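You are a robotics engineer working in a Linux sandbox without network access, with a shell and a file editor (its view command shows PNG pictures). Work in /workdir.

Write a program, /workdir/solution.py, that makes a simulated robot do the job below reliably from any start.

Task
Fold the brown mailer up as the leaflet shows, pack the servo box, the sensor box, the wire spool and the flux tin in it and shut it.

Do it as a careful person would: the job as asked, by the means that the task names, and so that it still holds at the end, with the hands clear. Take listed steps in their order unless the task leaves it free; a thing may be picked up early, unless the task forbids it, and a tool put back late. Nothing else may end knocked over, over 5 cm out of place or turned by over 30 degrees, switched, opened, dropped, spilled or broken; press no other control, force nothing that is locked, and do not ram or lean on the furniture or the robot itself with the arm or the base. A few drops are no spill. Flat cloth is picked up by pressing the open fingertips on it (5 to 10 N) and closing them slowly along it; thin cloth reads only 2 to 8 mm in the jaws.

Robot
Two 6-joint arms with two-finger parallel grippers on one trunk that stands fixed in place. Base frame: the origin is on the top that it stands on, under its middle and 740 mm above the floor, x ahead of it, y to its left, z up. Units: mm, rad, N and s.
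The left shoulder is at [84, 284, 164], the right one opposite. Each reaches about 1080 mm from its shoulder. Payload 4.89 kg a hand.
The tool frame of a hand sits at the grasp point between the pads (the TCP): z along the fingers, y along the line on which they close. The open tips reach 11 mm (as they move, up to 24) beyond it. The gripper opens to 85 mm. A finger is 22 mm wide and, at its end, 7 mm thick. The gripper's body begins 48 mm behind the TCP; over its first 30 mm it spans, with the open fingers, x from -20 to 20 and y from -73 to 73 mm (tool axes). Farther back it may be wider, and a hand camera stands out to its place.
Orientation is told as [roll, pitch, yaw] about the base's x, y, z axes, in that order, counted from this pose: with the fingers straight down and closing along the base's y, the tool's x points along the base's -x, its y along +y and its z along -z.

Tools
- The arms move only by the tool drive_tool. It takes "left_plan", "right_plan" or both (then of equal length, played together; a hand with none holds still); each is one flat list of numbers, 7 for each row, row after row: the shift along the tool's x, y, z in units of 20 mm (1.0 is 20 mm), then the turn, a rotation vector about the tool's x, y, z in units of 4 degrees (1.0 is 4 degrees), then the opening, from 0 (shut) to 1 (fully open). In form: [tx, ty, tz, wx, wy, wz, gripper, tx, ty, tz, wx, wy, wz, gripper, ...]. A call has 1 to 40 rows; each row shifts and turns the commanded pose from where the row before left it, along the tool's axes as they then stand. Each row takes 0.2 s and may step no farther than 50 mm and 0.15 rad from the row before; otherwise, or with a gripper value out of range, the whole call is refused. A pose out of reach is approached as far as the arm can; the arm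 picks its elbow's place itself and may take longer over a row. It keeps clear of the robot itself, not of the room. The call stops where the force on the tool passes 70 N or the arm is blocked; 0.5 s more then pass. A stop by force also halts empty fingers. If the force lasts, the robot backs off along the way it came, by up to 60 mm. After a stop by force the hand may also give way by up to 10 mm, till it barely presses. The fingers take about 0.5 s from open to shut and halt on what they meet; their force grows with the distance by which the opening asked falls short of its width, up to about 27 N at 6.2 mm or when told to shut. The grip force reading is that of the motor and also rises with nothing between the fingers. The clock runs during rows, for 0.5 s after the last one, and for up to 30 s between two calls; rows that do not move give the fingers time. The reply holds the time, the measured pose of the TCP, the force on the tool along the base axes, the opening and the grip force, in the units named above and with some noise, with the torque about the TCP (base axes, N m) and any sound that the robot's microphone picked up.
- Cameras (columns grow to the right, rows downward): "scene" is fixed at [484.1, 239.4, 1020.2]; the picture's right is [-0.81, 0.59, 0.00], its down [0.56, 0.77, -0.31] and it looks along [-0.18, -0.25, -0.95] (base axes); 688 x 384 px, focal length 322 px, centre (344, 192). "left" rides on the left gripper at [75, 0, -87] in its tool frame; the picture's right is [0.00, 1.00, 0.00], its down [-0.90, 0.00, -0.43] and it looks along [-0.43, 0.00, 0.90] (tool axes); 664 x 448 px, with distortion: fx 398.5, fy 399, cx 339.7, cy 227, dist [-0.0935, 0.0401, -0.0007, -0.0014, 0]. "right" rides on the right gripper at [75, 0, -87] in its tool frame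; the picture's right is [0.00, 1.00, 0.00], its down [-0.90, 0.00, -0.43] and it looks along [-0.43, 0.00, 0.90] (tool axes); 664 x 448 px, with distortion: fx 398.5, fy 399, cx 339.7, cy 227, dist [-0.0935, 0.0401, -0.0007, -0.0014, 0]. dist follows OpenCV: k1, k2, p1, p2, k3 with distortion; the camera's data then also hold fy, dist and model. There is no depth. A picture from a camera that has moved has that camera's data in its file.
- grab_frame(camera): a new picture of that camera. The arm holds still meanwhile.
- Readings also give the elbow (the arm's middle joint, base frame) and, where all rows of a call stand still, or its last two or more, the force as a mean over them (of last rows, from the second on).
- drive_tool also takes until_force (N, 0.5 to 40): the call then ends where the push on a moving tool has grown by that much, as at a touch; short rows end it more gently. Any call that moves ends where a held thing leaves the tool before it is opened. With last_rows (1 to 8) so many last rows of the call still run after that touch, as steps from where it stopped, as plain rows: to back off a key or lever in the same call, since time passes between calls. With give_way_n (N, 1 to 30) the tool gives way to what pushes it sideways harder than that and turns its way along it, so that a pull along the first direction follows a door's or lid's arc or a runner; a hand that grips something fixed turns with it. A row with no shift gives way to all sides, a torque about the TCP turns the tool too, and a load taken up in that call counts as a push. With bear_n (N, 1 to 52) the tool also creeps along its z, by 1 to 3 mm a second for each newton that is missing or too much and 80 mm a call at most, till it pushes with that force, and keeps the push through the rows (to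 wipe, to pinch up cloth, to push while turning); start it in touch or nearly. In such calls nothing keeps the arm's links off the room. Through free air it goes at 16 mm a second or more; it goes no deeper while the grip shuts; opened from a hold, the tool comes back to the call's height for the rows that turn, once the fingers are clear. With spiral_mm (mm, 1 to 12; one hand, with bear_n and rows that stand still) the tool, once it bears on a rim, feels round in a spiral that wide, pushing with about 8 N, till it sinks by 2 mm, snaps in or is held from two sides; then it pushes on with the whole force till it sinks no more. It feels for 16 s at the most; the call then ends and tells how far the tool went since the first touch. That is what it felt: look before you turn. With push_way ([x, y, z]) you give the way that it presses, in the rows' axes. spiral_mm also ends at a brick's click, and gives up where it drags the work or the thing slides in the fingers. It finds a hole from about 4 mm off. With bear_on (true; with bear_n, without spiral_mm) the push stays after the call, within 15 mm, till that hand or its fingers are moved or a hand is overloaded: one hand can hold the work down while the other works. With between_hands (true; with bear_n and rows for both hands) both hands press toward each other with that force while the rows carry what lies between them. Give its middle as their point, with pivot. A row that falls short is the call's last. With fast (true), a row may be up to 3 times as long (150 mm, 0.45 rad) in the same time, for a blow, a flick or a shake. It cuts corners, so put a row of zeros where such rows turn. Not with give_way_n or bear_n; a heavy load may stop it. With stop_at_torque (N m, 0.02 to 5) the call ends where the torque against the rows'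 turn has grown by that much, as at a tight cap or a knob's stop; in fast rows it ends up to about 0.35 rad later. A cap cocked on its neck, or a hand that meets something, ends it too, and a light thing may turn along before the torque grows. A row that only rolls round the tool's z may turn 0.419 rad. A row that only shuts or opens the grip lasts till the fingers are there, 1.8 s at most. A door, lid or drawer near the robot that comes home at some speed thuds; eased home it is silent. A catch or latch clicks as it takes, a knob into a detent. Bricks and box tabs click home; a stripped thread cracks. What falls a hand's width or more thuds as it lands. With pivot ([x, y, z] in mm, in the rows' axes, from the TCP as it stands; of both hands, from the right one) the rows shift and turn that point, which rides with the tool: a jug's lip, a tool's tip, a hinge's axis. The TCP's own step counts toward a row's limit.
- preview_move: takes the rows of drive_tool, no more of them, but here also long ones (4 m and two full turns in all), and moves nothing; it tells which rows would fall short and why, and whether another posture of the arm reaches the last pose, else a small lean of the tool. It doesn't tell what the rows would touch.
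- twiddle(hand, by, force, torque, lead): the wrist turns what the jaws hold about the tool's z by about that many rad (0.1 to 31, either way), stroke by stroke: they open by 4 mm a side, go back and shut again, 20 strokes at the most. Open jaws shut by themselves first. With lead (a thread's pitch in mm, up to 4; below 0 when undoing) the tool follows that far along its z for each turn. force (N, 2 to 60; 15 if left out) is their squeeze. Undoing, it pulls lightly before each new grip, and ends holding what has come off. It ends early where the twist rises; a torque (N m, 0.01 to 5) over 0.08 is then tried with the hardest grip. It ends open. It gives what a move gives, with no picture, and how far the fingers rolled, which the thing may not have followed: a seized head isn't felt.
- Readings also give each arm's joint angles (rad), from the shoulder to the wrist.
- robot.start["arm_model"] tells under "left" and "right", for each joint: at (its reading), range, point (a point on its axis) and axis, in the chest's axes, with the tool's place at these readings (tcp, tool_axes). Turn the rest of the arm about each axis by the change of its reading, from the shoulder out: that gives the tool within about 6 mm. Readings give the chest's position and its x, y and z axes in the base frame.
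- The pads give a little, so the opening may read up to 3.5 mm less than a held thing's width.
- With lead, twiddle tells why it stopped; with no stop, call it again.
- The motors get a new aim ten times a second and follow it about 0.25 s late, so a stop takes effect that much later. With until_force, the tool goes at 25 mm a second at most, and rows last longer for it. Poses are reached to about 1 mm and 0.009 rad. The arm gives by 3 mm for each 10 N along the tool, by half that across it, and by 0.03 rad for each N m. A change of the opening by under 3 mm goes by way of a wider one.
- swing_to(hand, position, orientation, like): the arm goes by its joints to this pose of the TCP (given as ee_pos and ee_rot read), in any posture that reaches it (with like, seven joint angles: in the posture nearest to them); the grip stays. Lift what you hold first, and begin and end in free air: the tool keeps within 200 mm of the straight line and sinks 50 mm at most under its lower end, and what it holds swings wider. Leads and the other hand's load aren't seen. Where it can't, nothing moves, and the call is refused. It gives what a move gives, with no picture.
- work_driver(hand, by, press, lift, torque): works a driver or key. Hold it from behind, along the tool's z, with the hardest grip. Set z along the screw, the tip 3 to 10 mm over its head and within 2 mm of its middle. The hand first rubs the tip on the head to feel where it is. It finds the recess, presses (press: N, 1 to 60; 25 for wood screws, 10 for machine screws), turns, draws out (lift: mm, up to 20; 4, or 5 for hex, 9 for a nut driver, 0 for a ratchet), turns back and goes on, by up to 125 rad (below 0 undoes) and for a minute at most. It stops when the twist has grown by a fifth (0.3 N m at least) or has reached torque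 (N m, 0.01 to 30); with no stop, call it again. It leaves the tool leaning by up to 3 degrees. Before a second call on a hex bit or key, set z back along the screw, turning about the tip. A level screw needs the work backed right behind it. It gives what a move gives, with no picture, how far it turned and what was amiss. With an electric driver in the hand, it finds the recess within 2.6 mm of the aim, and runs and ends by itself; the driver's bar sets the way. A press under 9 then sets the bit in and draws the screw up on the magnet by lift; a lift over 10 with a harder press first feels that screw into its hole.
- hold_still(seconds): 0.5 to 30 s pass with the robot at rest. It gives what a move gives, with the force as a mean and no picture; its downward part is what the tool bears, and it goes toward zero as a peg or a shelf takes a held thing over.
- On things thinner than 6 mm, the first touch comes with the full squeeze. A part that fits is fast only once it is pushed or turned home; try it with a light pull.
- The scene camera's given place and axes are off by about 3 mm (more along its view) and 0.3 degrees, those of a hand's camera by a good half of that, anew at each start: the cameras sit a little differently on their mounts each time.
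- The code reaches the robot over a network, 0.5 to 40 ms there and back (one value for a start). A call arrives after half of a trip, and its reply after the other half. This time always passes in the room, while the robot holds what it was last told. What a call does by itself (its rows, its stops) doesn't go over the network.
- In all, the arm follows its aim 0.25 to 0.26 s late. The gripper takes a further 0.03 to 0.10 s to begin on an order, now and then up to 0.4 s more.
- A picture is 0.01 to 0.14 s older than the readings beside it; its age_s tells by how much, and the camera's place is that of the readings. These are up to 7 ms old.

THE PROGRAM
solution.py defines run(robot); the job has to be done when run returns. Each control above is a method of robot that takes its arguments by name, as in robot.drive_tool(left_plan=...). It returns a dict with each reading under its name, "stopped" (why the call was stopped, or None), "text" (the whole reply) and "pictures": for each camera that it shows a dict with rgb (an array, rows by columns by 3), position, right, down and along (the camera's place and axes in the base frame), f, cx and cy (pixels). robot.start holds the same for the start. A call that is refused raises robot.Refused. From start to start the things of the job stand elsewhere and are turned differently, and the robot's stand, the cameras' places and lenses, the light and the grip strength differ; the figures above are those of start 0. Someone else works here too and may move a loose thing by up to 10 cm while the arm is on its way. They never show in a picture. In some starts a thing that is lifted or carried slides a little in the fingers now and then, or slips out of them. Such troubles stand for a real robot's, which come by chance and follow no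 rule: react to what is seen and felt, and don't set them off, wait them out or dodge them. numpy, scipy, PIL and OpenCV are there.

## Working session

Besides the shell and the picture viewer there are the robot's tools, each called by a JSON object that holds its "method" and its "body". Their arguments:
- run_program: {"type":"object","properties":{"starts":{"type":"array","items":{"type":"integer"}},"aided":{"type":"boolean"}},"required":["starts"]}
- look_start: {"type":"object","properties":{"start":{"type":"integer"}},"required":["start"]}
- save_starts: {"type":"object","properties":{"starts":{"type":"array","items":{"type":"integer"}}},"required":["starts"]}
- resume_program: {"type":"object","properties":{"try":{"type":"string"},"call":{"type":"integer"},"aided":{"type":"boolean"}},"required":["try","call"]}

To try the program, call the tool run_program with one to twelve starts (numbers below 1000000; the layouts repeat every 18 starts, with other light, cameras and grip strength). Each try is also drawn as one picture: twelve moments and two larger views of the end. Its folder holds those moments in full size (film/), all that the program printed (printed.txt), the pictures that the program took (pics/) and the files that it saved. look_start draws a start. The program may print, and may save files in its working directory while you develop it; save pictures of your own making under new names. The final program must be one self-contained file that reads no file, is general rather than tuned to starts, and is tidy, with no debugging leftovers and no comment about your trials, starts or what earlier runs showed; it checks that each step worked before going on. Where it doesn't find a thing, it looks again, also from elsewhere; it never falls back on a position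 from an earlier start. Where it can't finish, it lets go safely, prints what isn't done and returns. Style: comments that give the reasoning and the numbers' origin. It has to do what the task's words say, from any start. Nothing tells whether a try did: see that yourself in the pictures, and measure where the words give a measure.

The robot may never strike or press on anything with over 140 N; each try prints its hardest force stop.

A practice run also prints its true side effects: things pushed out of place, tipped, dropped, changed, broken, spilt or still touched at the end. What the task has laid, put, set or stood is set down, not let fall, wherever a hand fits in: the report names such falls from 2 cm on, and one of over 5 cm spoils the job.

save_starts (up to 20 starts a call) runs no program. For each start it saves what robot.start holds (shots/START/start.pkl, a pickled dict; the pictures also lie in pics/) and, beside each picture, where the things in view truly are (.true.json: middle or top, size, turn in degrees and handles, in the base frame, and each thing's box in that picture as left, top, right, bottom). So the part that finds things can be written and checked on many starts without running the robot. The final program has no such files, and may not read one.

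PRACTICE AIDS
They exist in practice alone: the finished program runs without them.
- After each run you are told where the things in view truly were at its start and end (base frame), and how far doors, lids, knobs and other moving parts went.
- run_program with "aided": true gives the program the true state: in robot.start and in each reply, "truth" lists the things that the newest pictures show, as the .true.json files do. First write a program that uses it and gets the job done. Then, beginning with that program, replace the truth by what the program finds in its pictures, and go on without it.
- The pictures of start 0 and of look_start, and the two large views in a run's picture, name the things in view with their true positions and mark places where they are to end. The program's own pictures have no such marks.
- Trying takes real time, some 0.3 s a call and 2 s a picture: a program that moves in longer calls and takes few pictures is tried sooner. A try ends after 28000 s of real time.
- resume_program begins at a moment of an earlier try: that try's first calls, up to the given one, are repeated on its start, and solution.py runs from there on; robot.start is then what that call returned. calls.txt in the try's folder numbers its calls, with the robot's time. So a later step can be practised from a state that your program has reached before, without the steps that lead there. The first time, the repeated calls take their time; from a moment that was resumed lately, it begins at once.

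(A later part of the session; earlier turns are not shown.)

```bash
cd /workdir; cat src/60_moves.py
```

```text
# ---------------------------------------------------------------------------- moves
TIP = np.array([11.0, 4.7, 23.8])  # half width, half thickness and reach of the shut fingertips


# A crease that is held for some seconds keeps this share of its bend and springs back by the rest.
SET_SHARE = 0.59
GRIP_HEIGHT = 5.0  # of the fingertips above the foot of a thing that they pick up


class Move:
    """One way for one hand to do a piece of work, as key poses in the mailer's frame. It comes
    in from free air at the first key and is back in free air at the last.

    A key is (position, axes, folds): folds are the crease angles that the mailer has then."""

    def __init__(self, keys, opening=0.0, touches=(), cost=0.0, clamps=False, **details):
        self.p, self.R = np.array([k[0] for k in keys]), np.array([k[1] for k in keys])
        self.folds = [k[2] for k in keys]
        self.openings = np.broadcast_to(opening, len(keys))
        self.opening, self.touches, self.cost, self.clamps = self.openings.max(), touches, cost, clamps
        self.snug = 0.0  # how much the gripper's balls overstate it in a place where it is known to fit
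        self.entry = self.p, self.R  # differs for a hold that moves its panel once it has it
        self.__dict__.update(details)

    def poses(self, mailer, entering=False):
        return list(zip(*mailer.to_base(*(self.entry if entering else (self.p, self.R)))))


def card_slack(slabs, p, R, opening, touches=()):
    """By how much a gripper keeps more than its due gap from the card and the table. Its pads
    are left out for the panels that they are meant to touch, and for those that lie flat."""
    balls, radii = place_gripper(p, R, opening)
    raised = {name: slab for name, slab in slabs.items() if slab.corners()[:, 2].max() > CARD}
    free = [slab for name, slab in raised.items() if name not in touches]
    touched = [slab for name, slab in raised.items() if name in touches]
    heights = balls[..., 2] - radii
    return np.minimum.reduce([slab_gap(free, balls, radii) - CARD_GAP,
                              slab_gap(touched, balls[..., PAD_BALLS:, :], radii[PAD_BALLS:]),
                              heights[..., PAD_BALLS:].min(-1) - CARD - CARD_GAP,
                              10 * (heights.min(-1) + 1.5)])


def tip_against(R, point, way, opening=0.0, finger=0):
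    """The TCP position at which the fingertips, pushing that way, just touch a point: both of
    them shut, or one (at plus or minus y) of the open hand."""
    along, half = R.T[:2] @ way, TIP[:2] / [1, 1 + abs(finger)]
    corner = R[:, :2] @ (half * np.tanh(4 * along))
    corner += way * (half @ np.abs(along) - corner @ way)
    return point - corner - R @ [0, finger * (opening / 2 + half[1]), tip_reach(opening)]


def flap_tool(outward, lean=0.0, sideways=0.0, spin=0.0):
    """Tool axes for work on a flap: the flat side of the fingers faces the flap, the wrist
    leans away from it and sideways along its crease."""
    out = heading(outward)
    return turn(np.cross(EZ, out), lean) @ turn(out, sideways) @ tool_axes(outward + spin)


def pushing(folds, slab, way, edge, R, overlap, rides, *finger):
    """The key at which the fingers push a panel at the point edge of its free rim, reaching
    past the rim by overlap. If the rim rides on fingers that stand steeper than the panel,
    the overlap is taken along them."""
    rim, inward = slab.at(*edge, -CARD / 2), slab.axes[:, 2]
    along = slab.axes[:, :2] @ way
    if rides and R[:, 2] @ inward < 0:
        across = np.cross(along, inward)
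        along = -unit(R[:, 2] - across * (R[:, 2] @ across))
        inward = np.cross(across, along)
    return tip_against(R, rim - overlap * along, inward, *finger), R, folds


def backed_off(key, by, folds=None):
    """The key moved by a vector, or by a distance back along the fingers."""
    p, R, own = key
    return p + (by if np.ndim(by) else -by * R[:, 2]), R, folds or own


def pressing(tips, R, opening, cost, folds=None, touches=()):
    key = tips - tip_reach(opening) * R[:, 2], R, folds
    above = backed_off(key, 8 * EZ)
    return Move([backed_off(above, 90), backed_off(above, 30), above, key], opening, touches, cost)


def presses(name, xs, ys, opening):
    """Ways to hold the blank by pressing a panel on the table with both fingertips, which are
    spread so that it cannot swivel round them."""
    moves, panel = [], fold_up(FLAT)[name]
    for x, y, side, lean in itertools.product(xs, ys, range(0, 360, 30), (0, 15, -15, 28, -28, 40, -40)):
        R = tool_axes(side, lean, side)
        tips = np.array([x, y, CARD + TIP[0] * abs(np.sin(np.radians(lean)))])
        both = tips[:2] + np.outer(SIDES, R[:2, 1]) * opening / 2
        if (both @ panel.normals.T - panel.offsets).max() < -12:
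            moves.append(pressing(tips, R, opening, abs(lean) / 20))
    return moves


def clamps(points, along, opening, leans=(0, 15, 30, -15, -30)):
    """Ways to hold the mailer by gripping an upright wall that runs along a heading, with the fingertips
    at one of some points."""
    moves = []
    for point, camera, lean in itertools.product(points, (0, 180), leans):
        R = tool_axes(along + camera, lean, along)
        key = point - TIP[2] * R[:, 2], R, None
        moves.append(Move([backed_off(key, 100), backed_off(key, 55), backed_off(key, 15), key], opening,
                          cost=abs(lean) / 25, clamps=True))
    return moves


def ear_clamps(folds, s):
    """The back wall sags under the lid, and then its ears stand too high for a side flap to be rolled over
    them. These holds take it by one ear and set it upright."""
    holds = clamps([(s * EAR_X, y, 24) for y in (26, 36)], 90, 24, (0, -10, -20, -30, -40))
    crease, sag = np.array([0, WALL_Y, CARD / 2]), turn(EX, folds["back"] - 90)
    for hold in holds:
        hold.entry = crease + (hold.p - crease) @ sag.T, sag @ hold.R
    return holds


ON_FLOOR = presses("floor", (-54, -27, 0, 27, 54), (-28, 0, 28), 54)
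ON_SIDE_FLAPS = [hold for s in SIDES for hold in presses(("inner", s), (s * 185,), (-10, 10), 54)]
ON_LID = presses("lid", (-30, 0, 30), (180, 200), 54)
ON_FRONT = clamps([(x, -WALL_Y, 28) for x in (-50, -28, 28, 50)], 0, 26)
ON_DOUBLE_WALL = {s: clamps([(s * DOUBLE_WALL_X, y, 28) for y in (0, -20, 20)], 90, 36) for s in SIDES}


def picks(folds, names, edges, angle, newtons):
    """Ways to start a flap that lies flat: the fingertips press on its rim, toward its crease
    (or pair of creases), and take it up by friction. The lift itself is done by feel."""
    moves, out = [], np.array([*PANELS[names[-1]][2], 0.0])
    outward, raised = np.degrees(np.arctan2(out[1], out[0])), {**folds, **{n: angle / len(names) for n in names}}
    crease = np.mean([PANELS[n][1] for n in names], 0)
    for edge, sideways, spin in itertools.product(edges, (0, 12, -12, 24, -24), (0, 180)):
        R = flap_tool(outward, 0, sideways, spin)
        low = np.array([0, 0, TIP[1] * abs(np.sin(np.radians(sideways)))]) - TIP[2] * R[:, 2] + TIP[0] * out
        start = np.array([*edge, 0.0]) + low + 6 * out + 6 * EZ, R, folds
        end = fold_up(raised)[names[-1]].at(*edge, -CARD / 2) + low, R, raised
        free = backed_off(end, 28 * out)
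        moves.append(Move([backed_off(start, 60 * EZ), start, end, free, backed_off(free, 40 * EZ)], touches=names,
                          cost=abs(sideways) / 12, angle=angle, out=out, radius=(edge - crease) @ out[:2], newtons=newtons))
    return moves


def between(folds, changes, count):
    """So many steps of folds, ending at the changed ones."""
    return [{**folds, **{name: folds[name] + t * (angle - folds[name]) for name, angle in changes.items()}}
            for t in np.arange(1, count + 1) / count]


def sweeps(stages, peak, ways, touches, rides=True, heights=None, leave=16, turn_within=1.8, opening=0.0):
    """Moves that push a flap through a list of stages, each (folds, the panel pushed, how far
    from the flap's rim), and pause at the peak one. Each way is (a point of the rim, the
    tool's axes at the start and at the peak, a cost)."""
    slabs = [fold_up(folds)[name] for folds, name, _ in stages]
    way = PANELS[stages[0][1]][2]
    first_push, last_push = slabs[0].axes[:, 2], slabs[-1].axes[:, 2]
    normals = np.array([slab.axes[:, 2] for slab in slabs])
    turned = np.r_[0, np.cumsum(length(np.diff(normals, axis=0)))]
    turned = np.minimum(turned / min(turn_within, 0.75 * turned[peak]), 1)
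    moves = []
    for edge, first, last, cost in ways:
        twist = Rotation.from_matrix(last @ first.T).as_rotvec()
        tools = Rotation.from_rotvec(turned[:, None] * twist).as_matrix() @ first
        finger = -np.sign(first[:2, 1] @ way) if opening else 0
        keys = [pushing(folds, slab, way, edge, R, overlap, rides, opening, finger)
                for (folds, _, overlap), slab, R in zip(stages, slabs, tools)]
        if heights is not None:
            keys = [(p * [1, 1, 0] + EZ * (h + TIP @ np.abs(R[2])), R, folds) for (p, R, folds), h in zip(keys, heights)]
        near = backed_off(keys[0], -16 * unit(first_push * [1, 1, 0] if first_push[2] > 0 else first_push))
        free = backed_off(keys[-1], -leave * last_push)
        moves.append(Move([backed_off(near, 60), near] + keys + [free, backed_off(free, 70)], opening, touches,
                          cost=cost, peak=peak + 2))
    return moves


def stages_of(name, overlap, folds, changes, count, last_overlap=None):
    overlaps = np.linspace(overlap, overlap if last_overlap is None else last_overlap, count + 1)[1:]
    return [(f, name, o) for f, o in zip(between(folds, changes, count), overlaps)]


# A wall stays upright only after it was bent to 150 degrees. From 135 on its ears meet the side
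# flaps and have to bend backward, which takes 11 N; the arm gives by 3 degrees' worth under that.
WALL_OVERBEND, EARS_FOULED = 153.0, -30.0


def overbent(folds, wall):
    return {**folds, wall: WALL_OVERBEND, **{(wall + " ear", s): EARS_FOULED for s in SIDES}}


def sprung_back(folds, before):
    return {name: SET_SHARE * angle if angle != before[name] else angle for name, angle in folds.items()}


def front_pushes(folds):
    """At the end the fingertips slide toward the crease, so that they press nearly straight down."""
    over, peak = {**folds, "front": 130}, overbent(folds, "front")
    there = [(folds, "front", 11)] + stages_of("front", 11, folds, over, 8) + stages_of("front", 11, over, peak, 3, 19)
    back = stages_of("front", 19, peak, sprung_back(peak, folds), 4, 11)
    ways = [((x, -WALL_Y - WALL_HEIGHT), *[flap_tool(-90, lean, sideways, spin)] * 2, abs(sideways) / 12 + abs(lean - 15) / 20)
            for x, lean, sideways, spin in itertools.product((-50, -30, 30, 50), (0, 15, 30), (0, 20, -20), (0, 180))]
    return sweeps(there + back, len(there) - 1, ways, ["front"])


LID_STOPPED = 82.0  # how steep the lid stands while it leans on the holding hand


def _lid_raised(folds, count, angle):
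    """A push on the far end of a chain of panels bends the crease with the longest lever, and the
    others only give a little."""
    loaded = {**folds, "back": folds["back"] + 12, "lid": folds["lid"] + 9, "tuck": folds["tuck"] + 4}
    return [(folds, "tuck", 15), (loaded, "tuck", 15)] + stages_of("tuck", 15, loaded, {**loaded, "back": angle}, count)


def _lid_ways(leans, spins):
    return [((x, TUCK_END), flap_tool(90, lean, sideways, spin), flap_tool(90, last_lean, sideways, spin),
             abs(sideways) / 20 + abs(x) / 40)
            for x, (lean, last_lean), sideways, spin in itertools.product((0, -35, 35), leans, (0, 20, -20), spins)]


def back_raises(folds):
    """The back wall is raised by the lid and the tuck flap on it."""
    there = _lid_raised(folds, 8, 92)
    back = stages_of("tuck", 15, there[-1][0], {**folds, "back": SET_SHARE * 92}, 4)
    return sweeps(there + back, len(there) - 1, _lid_ways(((0, 0), (12, 12), (25, 25)), (0, 180)), ["tuck", "lid"])


def back_overbends(folds):
    """The fingertips stand the lid up, slide down it and overbend the wall itself. The holding hand
    stops the lid meanwhile, so that it is bent backward and stays out of the way from then on."""
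    there = _lid_raised(folds, 3, 84)
    up, slid = there[-1][0], {**folds, "back": 96, "lid": -4}
    over = {**slid, "back": 130, "lid": LID_STOPPED - 130}
    peak = {**overbent(folds, "back"), "lid": LID_STOPPED - WALL_OVERBEND}
    rest = sprung_back(peak, folds)
    eased = {**rest, "back": 120}
    there += ([({**up, "back": 88, "lid": 6}, "lid", 58), ({**slid, "back": 92, "lid": 2}, "lid", 110), (slid, "back", 174)]
              + stages_of("back", 174, slid, over, 3) + stages_of("back", 174, over, peak, 3, 184))
    back = (stages_of("back", 184, peak, eased, 3, 174) + [(eased, "lid", 130)] + stages_of("lid", 70, eased, rest, 3))
    return sweeps(there + back, len(there) - 1, _lid_ways(((25, 38), (38, 38), (25, 46), (38, 46)), (0, 30, -30, 90, -90)),
                  ["tuck", "lid", "back"], leave=50)


def lid_stops(folds):
    """Ways to press on the floor with shut fingers so that the lid meets the hand at about that steepness."""
    holds = []
    for x, y, camera, lean, side in itertools.product((-40, 0, 40), (-21, -14, -7, 0), range(-150, 0, 30), (15, 22, 30), (-60, -90, -120)):
        R = tool_axes(camera, lean, side)
        holds.append(pressing(np.array([x, y, CARD + TIP[:2] @ np.abs(R[2, :2])]), R, 0.0, lean / 40))
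    balls = place_gripper(np.array([h.p[3] for h in holds]), np.array([h.R[3] for h in holds]), 0.0)
    gaps = [slab_gap([slabs[name] for name in ("back", "lid", "tuck")], *balls)
            for slabs in (fold_up({**folds, "back": 150, "lid": steep - 150}) for steep in LID_STOPPED + np.array([-20, -10, 0, 10]))]
    return [hold for hold, gap in zip(holds, np.transpose(gaps)) if gap[:3].min() > 0 > gap[3]]


def ear_pushes(folds, name, angle=150):
    """An ear is pushed low down and with sinking fingertips, or it would pull its wall over backward."""
    s, toward, peak = name[1], np.sign(PANELS[name][1][1]), {**folds, name: angle}
    stages = ([(folds, name, 13)] + stages_of(name, 13, folds, peak, 10)
              + stages_of(name, 13, peak, sprung_back(peak, folds), 3))
    out, inward = (0 if s > 0 else 180), -s * toward
    leans = [(lean, aside) * 2 for lean, aside in ((0, 0), (15, 0), (28, 0), (40, 0), (20, 50), (20, -50))]
    leans += [(lean, 0, 25, 45) for lean in (0, 20, 35)]
    ways = [((s * 141.5, toward * 74), tool_axes(side, lean, out + inward * aside), tool_axes(side, last_lean, out + inward * last_aside),
             (lean + last_lean) / 60) for (lean, aside, last_lean, last_aside), side in itertools.product(leans, range(0, 360, 30))]
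    return sweeps(stages, 10, ways, [name], rides=False, heights=[20] * 7 + list(np.linspace(18, 8, 7)))


ROLL_OPENING, ASTRIDE = 56.0, 34.0


def _side_raised(folds, s, count):
    outer, top, inner = ("outer", s), ("top", s), ("inner", s)
< truncated lines 273-288 >
...er of the open hand rolls the flap over the ears and down into the box. Pushed close to
    its creases, the flap bends at the first of them as far as it can; as it sinks, the finger drags toward
    its rim, which keeps the outer wall drawn in. Then the hand stands astride the double wall."""
    top, inner = ("top", s), ("inner", s)
    there = [(folds, inner, 14)] + _side_raised(folds, s, 3)
    for changes, overlaps, count in (({top: 92, inner: 14}, (14, 28), 5), ({top: 97, inner: 56}, (28, 8), 5)):
        there += stages_of(inner, overlaps[0], there[-1][0], changes, count, overlaps[1])
    ways = [((s * INNER_END, y), *[turn(EX, sideways) @ tool_axes(camera, lean, 90 - 90 * s) for lean in (first_lean, 0)],
             abs(sideways) / 12 + abs(y) / 12)
            for y, first_lean, sideways, camera in itertools.product((0, -10), (30, 20), (0, 10, 20, -10), (90, -90))]
    moves = []
    for move in sweeps(there, len(there) - 1, ways, [], turn_within=3.3, opening=ROLL_OPENING):
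        keys, R = list(zip(move.p, move.R, move.folds))[:move.peak + 1], move.R[-1]
        home = {**keys[-1][2], top: 90, inner: 90}
        tips = [np.array([s * (SIDE_X + CARD / 2 + 1 - width / 2), move.p[move.peak, 1] + TIP[2] * R[1, 2],
                          CARD + 1.5 + TIP[0] * abs(R[2, 0])]) - tip_reach(width) * R[:, 2] for width in (ASTRIDE, 11)]
        keys += [(tips[0], R, keys[-1][2]), (tips[1], R, home)]
        moves.append(Move(keys + [backed_off(keys[-1], 3), backed_off(keys[-1], 75)],
                          [ROLL_OPENING] * (move.peak + 1) + [ASTRIDE, 11, ASTRIDE, ASTRIDE],
                          double_wall(s), move.cost, peak=move.peak))
    return moves


def double_wall(s):
    return [(name, s) for name in ("outer", "top", "inner", "front ear", "back ear")]


def top_presses(folds, point, touches):
    """Ways to press straight down on a point with the shut fingertips."""
    tools = [(tool_axes(camera, lean, camera), abs(lean) / 15) for camera in (90, -90) for lean in (0, 12, -12)]
    return [pressing(point + EZ * TIP[0] * abs(R[2, 0]), R, 0.0, cost, folds, touches) for R, cost in tools]


def wall_top_holds(s):
    """Ways to hold the box beside the lid's way: both fingertips press on the outer edge of a double wall."""
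    holds = []
    for y, lean, camera in itertools.product((-15, 0, 15), (22, 30), (0, 180)):
        R, out = tool_axes(camera, lean, 90 - 90 * s), turn(s * EY, lean) @ (s * EX)
        holds.append(pressing(np.array([s * (SIDE_X + 0.8), y, BOX_HEIGHT - 0.7]) + 4.5 * out, R, 64.0, (lean - 22) / 10))
    return holds


def tuck_grip(folds, x, sideways, spin):
    """The key at which the fingers, coming over its rim, lie flat on the tuck flap."""
    tuck = fold_up(folds)["tuck"]
    R = tuck.axes @ turn(EZ, sideways) @ np.column_stack([EX, EZ, -EY]) @ turn(EZ, spin)
    return tuck.at(x, TUCK_Y + 12 + TIP[0] * abs(np.sin(np.radians(sideways)))) - TIP[2] * R[:, 2], R, folds


def tuck_clamps(folds):
    """Ways to keep the lid from swinging, by gripping its tuck flap."""
    keys = [(tuck_grip(folds, x, sideways, spin), abs(sideways) / 25)
            for x, sideways, spin in itertools.product((0, -40, 40), (0, 15, -15, 30, -30), (0, 180))]
    return [Move([backed_off(key, 105), backed_off(key, 60), backed_off(key, 15), key], 48.0, cost=cost, clamps=True)
            for key, cost in keys]


WING_OVERBEND, TUCK_BEND = 158.0, 102.0


def wing_pushes(folds, s):
    """A wing slips past the double wall only if it springs back to no less than a right angle."""
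    name = "wing", s
    peak = {**folds, name: WING_OVERBEND}
    stages = [(folds, name, 13)] + stages_of(name, 13, folds, peak, 10) + stages_of(name, 13, peak, sprung_back(peak, folds), 3)
    out, reclined = 90 - 90 * s, turn(EX, (folds["back"] + folds["lid"] - 90) / 2)
    ways = [((s * 132, 180), reclined @ tool_axes(side, lean, out), tool_axes(side, last_lean, out - s * aside), (lean + last_lean - 60) / 40)
            for lean, last_lean, aside, side in itertools.product((25, 45), (35, 50), (20, 50, 80), range(0, 360, 30))]
    return sweeps(stages, 10, ways, [name], leave=22)


def tuck_bends(folds):
    """The gripped tuck flap is turned about its crease. It is not overbent: its spring is what keeps the lid shut."""
    peak = {**folds, "tuck": TUCK_BEND}
    stages = [folds] + between(folds, peak, 7) + between(peak, sprung_back(peak, folds), 3)
    moves = []
    for x, sideways, spin in itertools.product((0, -30, 30), (0, 20, -20), (0, 180)):
        keys = [tuck_grip(f, x, sideways, spin) for f in stages]
        keys = [backed_off(keys[0], 105), backed_off(keys[0], 60)] + keys + [backed_off(keys[-1], 60), backed_off(keys[-1], 90)]
        moves.append(Move(keys, [48.0] * 3 + [24.0] * (len(keys) - 3), ["tuck"], abs(sideways) / 20 + abs(x) / 40, peak=9))
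    return moves


SHUT_OPENING = 38.0


def lid_sweeps(folds):
    """One finger of the open hand pushes on the tuck flap, which draws the lid along. The flap's rim clears the
    front wall only if it is bent by 104 degrees or more as it goes in; there the other finger bears on the lid."""
    lean, tuck_length, stages = 15, TUCK_END - TUCK_Y, []
    corners = [(folds["lid"], folds["tuck"], 22), (folds["lid"] + 14, 70, 22), (30, 78, 25), (42, 92, 27), (52, 108, 28),
               (58, 114, 28), (66, 114, 28), (77, 106, 28)]
    for first, second in zip(corners, corners[1:]):
        for lid, tuck, reach in np.linspace(first, second, int(np.ceil(max(second[0] - first[0], 1) / 12)) + 1)[bool(stages):]:
            if lid > 45:  # the triangle of both fingertips and the crease between them
                reach = min(reach, SHUT_OPENING * np.sin(np.radians(90 - lid + lean)) / np.sin(np.radians(tuck)) - 2)
            stages.append(({**folds, "back": folds["back"] if lid < 0 else 89, "lid": lid, "tuck": tuck}, "tuck", tuck_length - reach))
    ways = [((x, TUCK_END), *[turn(EY, sideways) @ tool_axes(camera, first, -90) for first in (first_lean, lean)],
             abs(sideways) / 12 + abs(x) / 30)
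            for x, first_lean, sideways, camera in itertools.product((0, -25, 25), (0, lean), (0, 12, -12), (0, 180))]
    moves = []
    for move in sweeps(stages, len(stages) - 1, ways, [], rides=False, turn_within=0.8, opening=SHUT_OPENING):
        keys = list(zip(move.p, move.R, move.folds))[:move.peak + 1]
        moves.append(Move(keys + [backed_off(keys[-1], 25), backed_off(keys[-1], 70)], SHUT_OPENING, ["tuck", "lid"], move.cost,
                          peak=move.peak))
    return moves


def stowings(folds, spot, across, width):
    """Ways to lower a thing, held GRIP_HEIGHT above its foot, to a spot of the floor, with the fingers closing along a heading."""
    moves = []
    for camera in (across + 90, across - 90):
        key = np.array([*spot, CARD + GRIP_HEIGHT + tip_reach(width)]), tool_axes(camera), folds
        moves.append(Move([backed_off(key, 110), backed_off(key, 70), backed_off(key, 8), key], width + 7, snug=9.0))
    return moves


def tilted(p, R, s):
    """A pose that rides along as the mailer is tipped by 8 degrees to lift one side flap off the table."""
    edge, tip = np.array([-s * SIDE_X, 0, 0]), turn(-s * EY, 8)
    return edge + (p - edge) @ tip.T, tip @ R


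def usable(holds, stages, leaning=()):
    """The card slack of holds that come in before some stages, stay through them and leave after them."""
    p, R = np.array([h.p for h in holds]), np.array([h.R for h in holds])
    openings, slack = np.array([h.opening for h in holds]), np.full(len(holds), 1e3)
    for folds, key in [(f, 3) for f in stages[::2]] + [(f, k) for f in (stages[-1], stages[0]) for k in (2, 1, 0)]:
        slabs = {name: slab for name, slab in fold_up(folds).items() if key < 3 or name not in leaning}
        for width in np.unique(openings):
            alive = (slack > 0) & (openings == width)
            slack[alive] = np.minimum(slack[alive], card_slack(slabs, p[alive, key], R[alive, key], width))
    return slack


class Choice:
    """Moves of one kind, with their costs and a few of their keys for a first sifting."""

    def __init__(self, moves, costs, keys):
        self.moves, self.costs, self.opening = moves, costs, max(m.opening for m in moves)
        self.p, self.R = np.array([m.p[keys] for m in moves]), np.array([m.R[keys] for m in moves])

    def sift(self, room, mailer, hand, among):
        """Rough merits (minus infinity where a move is ruled out) and the arm's balls."""
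        merit, among = np.full(len(self.moves), -np.inf), np.flatnonzero(among)
        q, reach = inverse_kinematics(hand, *mailer.to_base(self.p[among], self.R[among]))
        among, q = among[reach.min(1) > 0], q[reach.min(1) > 0]
        slack, balls, radii = room.arm_slack(hand, q, self.opening, rough=True)
        merit[among] = comfort(slack.min(1) + 3) - self.costs[among]
        return merit, dict(zip(among, balls)), radii


class Task:
    """The moves of a working hand and, if it needs one, the holds that go with them. Whatever
    does not depend on where the mailer stands is worked out here, once."""

    def __init__(self, moves, holds=(), leaning=(), tilt=0):
        self.held, self.tilt, self.work, self.holds = bool(holds), tilt, None, None
        self.stages, openings, touches = moves[0].folds, moves[0].openings, moves[0].touches
        p, R = np.array([m.p for m in moves]), np.array([m.R for m in moves])
        slack = np.full(len(moves), 1e3)
        for k, folds in enumerate(self.stages):
            alive = slack > 0
            slack[alive] = np.minimum(slack[alive], 
                                      card_slack(fold_up(folds), p[alive, k], R[alive, k], openings[k], touches) + moves[0].snug)
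        keys = np.unique(np.linspace(0, len(self.stages) - 1, 5).astype(int))
        self.work = self._choice(moves, slack, keys)
        self.rims = np.array([rim_points(folds) for folds in self.stages])
        self.swept = np.vstack(self.rims[keys])
        self.ideal = -self.work.costs.min() if self.work else -np.inf
        if holds and self.work:
            self._match_holds(holds, leaning)

    @staticmethod
    def _choice(moves, slack, keys):
        costs = np.array([m.cost for m in moves]) + np.maximum(5 - slack, 0)
        return Choice([m for m, s in zip(moves, slack) if s > 0], costs[slack > 0], keys) if slack.max() > 0 else None

    def _match_holds(self, holds, leaning):
        self.holds = self._choice(holds, usable(holds, self.stages, leaning), [3])
        if self.holds:
            holder, radii = place_gripper(self.holds.p[:, 0], self.holds.R[:, 0], self.holds.opening, rough=True)
            worker, own = place_gripper(np.array([m.p[::2] for m in self.work.moves]),
                                        np.array([m.R[::2] for m in self.work.moves]), self.work.opening, rough=True)
            self.pair_slack = np.array([ball_gap(w.reshape(-1, 3), np.tile(own, len(w)), holder, radii)
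                                        for w in worker]) - HANDS_GAP + 3
            self.ideal = (comfort(self.pair_slack) - self.work.costs[:, None] - self.holds.costs).max()

    def staff(self, room, mailer, holding=None, hands=HANDS):
        """The best (merit, hand, move, hold) with the mailer standing so, or None. A hand that
        is already holding the mailer is gladly left where it is."""
        if not self.work or (self.held and not self.holds):
            return None
        if room.card_slack(mailer.origin + self.swept @ mailer.axes.T) < -8:
            return None
        options = [option for hand in hands for option in self._options(room, mailer, hand, holding)]
        options.sort(key=lambda option: -option[0])
        best, checked = None, {}

        def check(hand, move, rims):
            if (hand, move) not in checked:
                p, R = move.entry
                if move.clamps:
                    last = move.p[-1:], move.R[-1:]
                    p, R = (np.concatenate(a) for a in zip((p, R), tilted(*last, self.tilt), last))
                slack, q, balls, radii = room.pose_slack(hand, *mailer.to_base(p, R), move.opening)
                links = mailer.from_base(balls[:, -len(LINK_RADII):])
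                slack = np.minimum(slack, ball_gap(links, LINK_RADII, rims, np.zeros(rims.shape[-2])))
                unbroken = np.abs(np.diff(q, axis=0)).max() < 2  # no joint may wrap round its stop
                checked[hand, move] = (slack.min() if unbroken else -1), balls, radii
            return checked[hand, move]

        for rough, cost, hand, move, hold in options[:30]:
            if best and rough <= best[0] + 1:
                break
            slack, balls, radii = check(hand, move, self.rims)
            merit = comfort(slack) - cost
            if hold and slack > 0:
                hold_slack, hold_balls, hold_radii = check(OTHER[hand], hold, self.swept)
                gaps = np.r_[ball_gap(balls, radii, hold_balls[-1], hold_radii), ball_gap(balls[-1], radii, hold_balls, hold_radii)]
                merit += comfort(hold_slack) + comfort(gaps.min() - HANDS_GAP)
            if np.isfinite(merit) and (best is None or merit > best[0]):
                best = float(merit), hand, move, hold
        return best

    def _options(self, room, mailer, hand, holding):
        """The most promising (rough merit, cost, hand, move, hold) for one working hand."""
        work, holds = self.work, self.holds
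        merit, work_balls, radii = work.sift(room, mailer, hand, np.ones(len(work.moves), bool))
        if not self.held:
            return [(m, work.costs[i], hand, work.moves[i], None) for i, m in enumerate(merit) if np.isfinite(m)]
        fitting = (self.pair_slack[np.isfinite(merit)] > 0).any(0)
        if not fitting.any():
            return []
        tips = mailer.origin + (holds.p[:, 0] + 20 * holds.R[:, 0, :, 2]) @ mailer.axes.T
        hold_merit, hold_balls, _ = holds.sift(room, mailer, OTHER[hand], fitting & (room.on_table(tips) > 35))
        kept = 2.5 * np.array([holding == (OTHER[hand], h) for h in holds.moves])
        pairs = merit[:, None] + hold_merit + kept + comfort(self.pair_slack)
        best = np.argsort(-pairs, axis=None)[:200]
        rows, columns = np.unravel_index(best[np.isfinite(pairs.flat[best])], pairs.shape)
        if not len(rows):
            return []
        gaps = ball_gap(np.array([work_balls[i] for i in rows]), radii, np.array([hold_balls[j] for j in columns]), radii).min(1)
        totals = pairs[rows, columns] - comfort(self.pair_slack[rows, columns]) + comfort(gaps - HANDS_GAP + 3)
        return [(total, work.costs[i] + holds.costs[j] - kept[j], hand, work.moves[i], holds.moves[j])
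                for total, i, j in zip(totals, rows, columns) if np.isfinite(total)]


def comfort(slack):
    """A merit for slack: none of it rules a way out, more than 15 mm brings nothing more."""
    return np.where(slack > 0, np.minimum(slack - 15, 0) / 3, -np.inf)
```

```bash
cd /workdir; cat src/70_work.py
```

```text
# ---------------------------------------------------------------------------- working
HOLD_FORCE = 32.0


class Bench:
    """The robot at its table: gets the hands about and carries tasks out."""

    def __init__(self, robot):
        self.arms = Arms(robot)
        self.room = self.mailer = self.holding = None

    def slack_function(self, hand, opening, alone=False):
        other = self.arms.balls(OTHER[hand])
        other = [part[-len(LINK_RADII):][FIXED_LINKS] for part in other] if alone else other
        card = list(self.mailer.slabs().values()) if self.mailer else []

        def slack_of(q):
            slack, balls, radii = self.room.arm_slack(hand, q, opening)
            near = np.r_[np.ones(len(radii) - len(LINK_RADII), bool), WRIST_LINKS]
            return np.minimum.reduce([slack, ball_gap(balls, radii, *other) - HANDS_GAP - 6,
                                      slab_gap(card, balls[..., near, :], radii[near]) - 12])
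        return slack_of

    def path_to(self, hand, p, R, opening, alone=False):
        goal, reach = inverse_kinematics(hand, p, R)
        slack_of = self.slack_function(hand, max(opening, self.arms.opening[hand]), alone)
        if reach < 0 or slack_of(goal) < -12:
            return None
        return find_path(hand, self.arms.joints(hand), goal, slack_of)

    def travel(self, hand, p, R, opening):
        """Take a hand through free air to a pose; the other arm makes way if need be."""
        path = self.path_to(hand, p, R, opening)
        if path is None and not self.holding:
            wanted = self.path_to(hand, p, R, opening, alone=True)
            if wanted:
                line = np.vstack([joint_line(a, b, 90) for a, b in zip(wanted, wanted[1:])])
                self.park(OTHER[hand], self.room.arm_slack(hand, line, opening, rough=True)[1:])
                path = self.path_to(hand, p, R, opening)
        if path is None:
            raise Trouble(f"the {hand} arm has no free way")
        self.arms.follow(hand, path, opening)

    def park(self, hand, *keep_off):
        """Take an arm to the nearest posture that is well clear of some sets of balls."""
        arms = self.arms
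        now, opening = arms.joints(hand), arms.opening[hand]
        balls = np.vstack([np.column_stack([b.reshape(-1, 3), np.resize(r, b.size // 3)]) for b, r in keep_off])
        balls = balls[np.unique(np.round(balls / 20), axis=0, return_index=True)[1]]

        def gap_at(q):
            return ball_gap(*self.room.arm_slack(hand, q, opening, rough=True)[1:], balls[:, :3], balls[:, 3])

        if gap_at(now) > 45:
            return
        p, R = arms.aim[hand]
        rng = np.random.default_rng(1)
        upright = tool_axes(np.degrees(np.arctan2(R[1, 0], R[0, 0])))
        p = p + rng.normal(size=(300, 3)) * [200, 200, 0] + EZ * rng.uniform(0, 350, (300, 1))
        q, reach = inverse_kinematics(hand, p, np.array([R, upright] * 150))
        slack_of = self.slack_function(hand, opening)
        q = q[(reach > 0.05) & (slack_of(q) > 3)]
        gap = np.array([gap_at(posture) for posture in q])
        cost = length((q - now) * JOINT_SWEEP) + 8 * np.maximum(80 - gap, 0) + 15 * np.maximum(20 - slack_of(q), 0)
        for i in [i for i in np.argsort(cost) if gap[i] > HANDS_GAP + 15][:6]:
            path = find_path(hand, now, q[i], slack_of)
            if path:
                return arms.follow(hand, path)
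        raise Trouble(f"the {hand} arm cannot make way")

    def swept(self, hand, move):
        return self.room.pose_slack(hand, *self.mailer.to_base(move.p, move.R), move.opening)[2:]

    def press(self, hand, way, newtons, farthest):
        """Go on that way, by so many mm at most, till the hand presses with this force."""
        arms = self.arms
        z = arms.aim[hand][1][:, 2]
        give = 0.15 * (way + z * (z @ way))  # the arm gives 0.3 mm per N along the tool, half that across
        gone = 0.0
        while gone < farthest:
            missing = newtons + arms.force(hand) @ way
            if missing < 0.15 * newtons:
                return
            step = give * missing if missing < newtons - 3 else way * min(2.5, newtons * give @ way)
            arms.shift(hand, step, step=2, rest=2)
            gone += length(step)
        raise Trouble(f"the {hand} hand met nothing to press on")

    def take_hold(self, hand, hold, newtons=HOLD_FORCE):
        if self.holding == (hand, hold):
            return
        self.let_go()
        poses = hold.poses(self.mailer, entering=True)
        self.park(OTHER[hand], self.swept(hand, hold))
        self.travel(hand, *poses[0], hold.opening)
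        self.arms.drive(hand, poses[1:3], step=25, rest=1)
        self.arms.drive(hand, poses[3:], step=5, rest=2)
        self.holding = hand, hold
        if hold.clamps:
            self.arms.drive(hand, [], 0, rest=4)
            if hold.entry[0] is not hold.p:
                self.arms.drive(hand, hold.poses(self.mailer)[3:], step=2)
                self.press(hand, -EZ, 7, 6)
        else:
            self.press(hand, -EZ, newtons, 22)

    def let_go(self):
        if self.holding:
            (hand, hold), self.holding = self.holding, None
            poses = hold.poses(self.mailer)
            poses = [(p + (self.arms.aim[hand][0] - poses[3][0]) * [1, 1, 0], R) for p, R in poses]
            if hold.clamps:
                self.arms.drive(hand, [], hold.opening, rest=3)
            self.arms.drive(hand, poses[2:3], step=4)
            self.arms.drive(hand, poses[1::-1], step=30)

    def slide(self, hand, grip, chain):
        """Slide the mailer over the table through a chain of places."""
        p, axes = placed(chain, grip.p[3:])
        p, R, rims = p[:, 0], axes @ grip.R[3], placed(chain, rim_points(self.mailer.folds))[0]
        self.take_hold(hand, grip)
        self.park(OTHER[hand], self.room.pose_slack(hand, p, R, grip.opening)[2:], (rims, np.full(rims.shape[1], 10.0)))
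        self.arms.drive(hand, zip(p + EZ, R), step=18)
        self.arms.drive(hand, [(p[-1], R[-1])], rest=1)
        self.mailer = self.mailer.moved(*chain[-1])

    def make_room(self, task):
        """Slide the mailer to a better place if the hands are cramped at this one."""
        here = task.staff(self.room, self.mailer, self.holding)
        if here and here[0] > task.ideal - 7:
            return
        folds = self.mailer.folds
        grips = [hold for hold in ON_FRONT if hold.cost < 0.7 and abs(hold.p[3, 0]) < 40]
        grips += [hold for s in SIDES if folds["inner", s] > 80 for hold in ON_DOUBLE_WALL[s] if hold.cost < 0.7 and hold.p[3, 1] == 0]
        grips += [self.holding[1]] if self.holding and self.holding[1] in ON_FRONT + ON_DOUBLE_WALL[1] + ON_DOUBLE_WALL[-1] else []
        grips = [grip for grip, slack in zip(grips, usable(grips, [folds])) if slack > 0]
        found = Places(self.room, self.mailer, grips, self.holding).best(
            lambda place: (task.staff(self.room, self.mailer.moved(*place)) or [-np.inf])[0], task.ideal - 3)
        if found and (not here or found[0] > here[0] + 1):
            self.slide(*found[1:])

    def prepare(self, task):
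        """Bring the hands into place for a task. Returns the working hand and its move."""
        staffing = task.staff(self.room, self.mailer, self.holding)
        if staffing is None:
            raise Trouble("the hands cannot get at the mailer")
        _, hand, move, hold = staffing
        if hold:
            self.take_hold(OTHER[hand], hold)
        else:
            self.let_go()
            self.park(OTHER[hand], self.swept(hand, move))
        self.travel(hand, *move.poses(self.mailer)[0], move.openings[0])
        return hand, move

    def pick(self, hand, move):
        """Start a flat flap by the friction of the fingertips on its rim."""
        arms, mailer = self.arms, self.mailer
        poses = move.poses(mailer)
        (above, R), out = poses[1], mailer.axes @ move.out
        for newtons in move.newtons + np.array([0, 1, 2]):
            arms.drive(hand, poses[1:2], step=25, rest=2)
            # The tips have to bear lightly on the table to meet a rim that is only 3 mm high.
            arms.shift(hand, -EZ * (7.5 + arms.pose(hand)[0][2] - above[2]), step=3, rest=1)
            arms.shift(hand, -6 * out, step=3, rest=2)
            self.press(hand, -out, newtons, 16)
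            start = arms.aim[hand][0] * [1, 1, 0] + EZ * (above[2] - 6)
            start, radius = start - out, move.radius - 0.3 * newtons
            angles = np.radians(np.r_[0:6:1.5, 6:move.angle:3, move.angle])
            arms.drive(hand, [(start + radius * ((np.cos(a) - 1) * out + np.sin(a) * EZ), R) for a in angles], rest=15)
            lifted = arms.force(hand) @ out > 4
            arms.drive(hand, poses[3:], step=12)
            if lifted:
                return
        raise Trouble("the flap keeps slipping off the fingertips")

    def push(self, hand, move, dwell=0.0, tilt=0):
        """Push a flap over, hold it there while the crease takes its set, and ease it back. A side flap
        that lies flat is first laid on the fingertips by tilting the mailer."""
        poses = move.poses(self.mailer)
        self.arms.drive(hand, poses[1:2], step=25)
        if tilt:
            holder, hold = self.holding
            level = self.arms.aim[holder]
            self.arms.drive(holder, [self.mailer.to_base(*tilted(hold.p[3], hold.R[3], tilt))], step=3)
            self.arms.drive(hand, poses[2:3], step=8)
            self.arms.drive(holder, [level], step=3)
        self.arms.drive(hand, poses[2:move.peak + 1], step=8, rest=1)
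        self.arms.wait(dwell)
        self.arms.drive(hand, poses[move.peak + 1:-1], step=12)
        self.arms.drive(hand, poses[-1:], step=30)

    def roll(self, hand, move, s):
        """Roll a side flap in and squeeze it against the outer wall till its tabs drop into their slots."""
        arms, poses = self.arms, move.poses(self.mailer)
        arms.drive(hand, poses[1:2], step=25)
        arms.drive(hand, poses[2:move.peak + 1], step=7)
        arms.drive(hand, poses[-4:-3], ASTRIDE, step=5, rest=2)
        (first, R), (last, _) = poses[-4:-2]
        # The hand follows the closing fingers, so that the outer one stays on its wall. Easing off slowly
        # gives the tabs time to drop.
        for asked in (27, 20, 13, 6, 0, 0, 7, 10.2):
            width = max(asked, arms.width(hand) - 7, 10)
            arms.drive(hand, [(last + (first - last) * (width - 11) / (ASTRIDE - 11), R)], asked, rest=3)
        arms.drive(hand, poses[-2:-1], ASTRIDE, rest=3)
        arms.drive(hand, poses[-1:], step=30)

    def press_down(self, hand, move, newtons, deepest, dwell=0.0):
        """Press with this force, but go no more than so many mm past the move's last key."""
        poses = move.poses(self.mailer)
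        self.arms.drive(hand, poses[1:3], step=25, rest=1)
        self.arms.drive(hand, [(poses[3][0] - deepest * EZ, poses[3][1])], step=2, rest=2, until_force=newtons)
        self.arms.wait(dwell)
        self.arms.drive(hand, poses[2:3], step=5)
        self.arms.drive(hand, poses[1:2], step=25)

    def bend(self, hand, move, dwell):
        """Grip a flap, turn it, and let it go where it comes to rest."""
        arms, poses = self.arms, move.poses(self.mailer)
        arms.drive(hand, poses[1:3], step=20, rest=1)
        arms.drive(hand, [], 0, rest=4)
        arms.drive(hand, poses[3:move.peak + 1], step=6)
        arms.wait(dwell)
        arms.drive(hand, poses[move.peak + 1:-2], step=6)
        arms.drive(hand, [], move.openings[-1], rest=3)
        arms.drive(hand, poses[-2:], step=20)

    def pick_up(self, hand, p, R, width):
        arms = self.arms
        self.travel(hand, p + 90 * EZ, R, width + 20)
        arms.drive(hand, [(p + 25 * EZ, R)], step=25)
        arms.drive(hand, [(p, R)], step=8, rest=1)
        arms.drive(hand, [], 0, rest=4)
        arms.drive(hand, [(p + 10 * EZ, R)], step=5)
        arms.drive(hand, [(p + 90 * EZ, R)], step=20, rest=3)

    def stow(self, hand, move):
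        arms, poses = self.arms, move.poses(self.mailer)
        self.travel(hand, *poses[0], 0)
        arms.drive(hand, poses[1:2], step=20)
        arms.drive(hand, poses[2:3], step=10, rest=1)
        arms.shift(hand, -12 * EZ, step=2, until_force=3)
        arms.drive(hand, [], move.opening, rest=3)
        arms.drive(hand, poses[2:3], step=5)
        arms.drive(hand, poses[:1], step=20)
```

```bash
cd /workdir; cat dev/x0.py; cat dev/x3.py
```

```text
# ======== dev harness
import time
LOG=True; LOOK=False; SPLIT=0; LAYOUT=2
np.set_printoptions(precision=1,suppress=True,linewidth=200)
TN={'front':'front wall','back':'back wall','lid':'lid','tuck':'tuck flap'}
for s_,w_ in ((1,'right'),(-1,'left')):
    for a_,b_ in (('front ear','front ear'),('back ear','back ear'),('wing','lid wing'),('outer','outer wall'),('top','wall top'),('inner','inner wall')): TN[a_,s_]=w_+' '+b_
SHORT={k:(k if isinstance(k,str) else ''.join(w[0] for w in k[0].split())+'+-'[k[1]<0]) for k in TN}
def wall(point,inward):
    n=heading(inward); return Slab(np.array([*point,0.])-n*500,np.column_stack([np.cross(EZ,n),EZ,n]),rectangle(-3000,3000,-100,2000),500)
def leaflet_slab(c,yaw):
    M=turn(EZ,yaw); up=unit(M@[0,170,265.]); x=M[:,0]
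    return Slab(np.array([c[0],c[1],0])+M@[0,-96,0],np.column_stack([x,up,np.cross(x,up)]),rectangle(-212,212,0,318),5)
LAY={0:((306,-88,73),(-180,-100,90),(258,287,13),420),1:((32,-217,-38),(367,54,-42),(368,-481,127),'B'),2:((323,-148,96),(-176,-100,89),(234,256,-99),420),3:((302,-85,120),(-180,-100,105),(275,279,32),420),
5:((302,-85,62),(-180,-20,90),(273,366,-10),420),6:((213,-89,70),(-228,-100,100),(238,346,-11),368),7:((212,-92,62),(-228,-100,85),(120,240,99),368),8:((13,-237,5),(367,27,-37),(414,-552,24),'B'),9:((252,-144,57),(-180,-100,90),(81,229,97),420),
10:((21,-196,-24),(341,66,-41),(450,-440,0),'B'),11:((126,80,-87),(528,144,-100),(254,-313,166),'C'),12:((200,-107,127),(-228,-100,90),(255,263,-100),368),13:((62,-210,-40),(402,15,-58),(400,-520,0),'B'),14:((56,-205,-65),(361,45,-56),(376,-535,73),'B'),
15:((32,-207,-16),(352,60,-32),(406,-560,148),'B'),16:((149,-39,-96),(527,122,-86),(264,-382,-29),'C'),17:((253,-73,103),(-228,-100,105),(208,251,-87),368)}
def true_room(k):
    m,l,bd,fam=LAY[k]; corner,inw={'B':((365,-810),45),'C':((-70,-590),0)}.get(fam) or ((fam,530),180)
    c=np.array([*corner,0.]); table=Slab(c,turn(EZ,inw),rectangle(0,850,0,1200),0)
    return Room(table,[wall(corner,inw+90),wall((c+850*heading(inw))[:2],inw+180)],[leaflet_slab(l,l[2]),Slab([bd[0],bd[1],13],turn(EZ,bd[2]),rectangle(-95,95,-120,120),14)])
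class Spy:
    def __init__(s,robot): s.r=robot; s.start=robot.start; s.T={}; s.seen=set(); s.note(robot.start); s.log=False; s.b=None; s.n=0; s.told={}
    def note(s,l):
        s.seen=set()
        for t in l.get('truth',[]): s.T[t['name']]=t; s.seen.add(t['name'])
        return l
    def folds(s,every=False): return ' '.join('%s%s=%d'%(SHORT[k],'' if 'brown mailer '+n in s.seen else '?',s.T['brown mailer '+n]['now']) for k,n in TN.items() if 'brown mailer '+n in s.T and abs(s.T['brown mailer '+n]['now'])>1 and (every or s.told.get(k)!=round(s.T['brown mailer '+n]['now'])) and not s.told.update({k:round(s.T['brown mailer '+n]['now'])}))
    def __getattr__(s,name):
        f=getattr(s.r,name)
        def g(**k):
            key=[x for x in k if x.endswith('_plan')]
            if s.log and SPLIT and key and len(k[key[0]])>7*SPLIT:
                P=k[key[0]]
                for i in range(0,len(P),7*SPLIT):
                    l=g(**{**k,key[0]:P[i:i+7*SPLIT]})
                    if l['stopped']: break
                return l
            l=s.note(f(**k)); s.n+=1
            if s.log and name in('drive_tool','hold_still'):
                h=s.h='left' if 'left_plan' in k else 'right' if 'right_plan' in k else s.h; m=s.b.mailer; t=s.T.get('brown mailer',{})
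                F=np.array(l.get(h+'_mean force',l[h+'_force']))
                print(' #%d %s t%.0f'%(s.n,h[0],l['time']),m.from_base(np.array(l[h+'_ee_pos'])),'F',F@m.axes,'w%.1f'%l[h+'_gripper_width'],s.folds(),'H',np.array(l[OTHER[h]+'_force'])@m.axes,m.from_base(np.array(t.get('centre',[0,0,0])))[:2],t.get('yaw'),t.get('tilt') or '',(l['stopped'] or '')[:70],[x for x in l['text'].split('\n') if 'ound' in x or 'lick' in x or 'hear' in x or 'thud' in x] or '')
            return l
        return g
def truth_mailer(b,cams=()):
    spy=b.arms.robot
    for c in cams: b.arms.picture(c)
    t=spy.T['brown mailer']; f=dict(b.mailer.folds) if b.mailer else dict(FLAT)
    for k,n in TN.items():
        if 'brown mailer '+n in spy.T: f[k]=spy.T['brown mailer '+n]['now']
    b.mailer=Mailer(t['centre'][0],t['centre'][1],t['yaw'],f); print('truth',t['centre'],t['yaw'],spy.folds(True))
def setup(robot):
    import builtins; f=open('log.txt','w'); global print
    def print(*a): builtins.print(*a,file=f,flush=True)
    spy=Spy(robot); b=Bench(spy); spy.b=b; spy.h='left'
    b.room=true_room(LAYOUT if RESUME else min(LAY,key=lambda k:length(np.array(LAY[k][0])-[*spy.T['brown mailer']['centre'][:2],spy.T['brown mailer']['yaw']])))
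    if RESUME:
        b.mailer=Mailer(*RESUME['mailer']); spy.n=RESUME['call']; b.arms.aim={h:(np.array(p),np.array(R)) for h,(p,R) in RESUME['aim'].items()}; b.arms.opening=RESUME['opening']; spy.T=RESUME['T']
    else: truth_mailer(b)
    return spy,b
def do(b,moves,kind,held=ON_FLOOR,leaning=(),**kw):
    t0=time.time(); task=Task(moves,held,leaning,kw.get('tilt',0)); t1=time.time(); was=b.mailer.place
    if b.mailer.folds['front']>70: b.make_room(task)
    if (was!=b.mailer.place).any(): print('slid',was,b.mailer.place); truth_mailer(b,['scene'] if LOOK else [])
    st=task.staff(b.room,b.mailer,b.holding)
    print('task','%.1fs %.1fs'%(t1-t0,time.time()-t1),st and (round(st[0],1),st[1],st[2].p[2],st[2].R[2][:,2]*100,st[3] and (st[3].p[3],st[3].R[3][:,2]*100)))
    spy=b.arms.robot; spy.log=False
    hand,move=b.prepare(task); truth_mailer(b,[hand] if LOOK else []); spy.log=LOG
    getattr(b,kind)(hand,move,**kw); spy.log=False
    truth_mailer(b,[hand])
    return hand,move
def stage(b,name):
    """True if this stage is to be run; prints a resume mark."""
    global RESUME
    if RESUME:
        if RESUME['name']!=name: return False
        RESUME=None
    else:
        b.let_go(); b.arms.drive('left',[],rest=1); m=b.mailer; spy=b.arms.robot
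        open('mark_%s.txt'%name,'w').write(repr(dict(name=name,call=spy.n,mailer=[float(m.origin[0]),float(m.origin[1]),float(m.yaw),{k:float(v) for k,v in m.folds.items()}],aim={h:(p.tolist(),R.tolist()) for h,(p,R) in b.arms.aim.items()},opening={h:float(v) for h,v in b.arms.opening.items()},T=spy.T)))
    print('== STAGE',name,b.arms.robot.n); return True
SPOTS={'servo box':((0,-18),0,52),'sensor box':((0,26),0,50),'wire spool':((-51,1),90,38),'flux tin':((51,1),90,39)}
def run(robot):
    global LOG,SPLIT
    spy,b=setup(robot); F=lambda:b.mailer.folds
    if stage(b,'end'):
        LOG=True; SPLIT=0
        for s in SIDES:
            do(b,top_presses(F(),np.array([s*(DOUBLE_WALL_X-1),-10,BOX_HEIGHT+1]),double_wall(s)),'press_down',(),newtons=25,deepest=14,dwell=2)
        print(b.arms.reply['text'])
    if stage(b,'pack'):
        for name,(spot,across,width) in SPOTS.items():
            t=spy.T[name]; task=Task(stowings(F(),spot,across,width)); best=None
            for hand in HANDS:
                st=task.staff(b.room,b.mailer,hands=[hand])
                for cam in ((t['yaw']+90,t['yaw']-90) if 'box' in name else range(0,360,30)):
                    p=np.array([*t['centre'][:2],8+GRIP_HEIGHT+tip_reach(width)]); R=tool_axes(cam)
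                    sl,q=Room(b.room.table,b.room.walls,b.room.things[:1]).pose_slack(hand,np.array([p,p+90*EZ]),np.array([R,R]),width+20)[:2]
                    if st and sl.min()>0:
                        c=st[0]+comfort(sl.min())-abs(q[0,5]-inverse_kinematics(hand,*st[2].poses(b.mailer)[0])[0][5])
                        if not best or c>best[0]: best=c,hand,st[2],p,R
            _,hand,move,p,R=best; print(name,best[:2])
            b.park(OTHER[hand],b.swept(hand,move)); spy.log=True
            b.pick_up(hand,p,R,width); b.arms.wait(1); b.stow(hand,move); spy.log=False; truth_mailer(b,[hand])
            print([(n,b.mailer.from_base(np.array(spy.T[n]['centre'])),spy.T[n]['yaw']-b.mailer.yaw,spy.T[n]['tilt']) for n in SPOTS])
    SPLIT=8
    for s in SIDES:
        if stage(b,'wing%d'%s): do(b,wing_pushes(F(),s),'push',tuck_clamps(F()),['tuck'],dwell=10)
    H=wall_top_holds(1)+wall_top_holds(-1); L=double_wall(1)+double_wall(-1)
    if stage(b,'tuck'): do(b,tuck_bends(F()),'bend',H,L,dwell=8)
    if stage(b,'shut'):
        SPLIT=4
        do(b,lid_sweeps(F()),'push',H,L)
    if stage(b,'home'):
        do(b,top_presses(F(),fold_up(F())['lid'].at(0,TUCK_Y-22,-1.5),['lid','tuck']),'press_down',(),newtons=12,deepest=fold_up(F())['lid'].at(0,TUCK_Y-22,-1.5)[2]-57,dwell=8)
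        b.arms.wait(10); truth_mailer(b,['scene','left','right'])
    stage(b,'fin')
```

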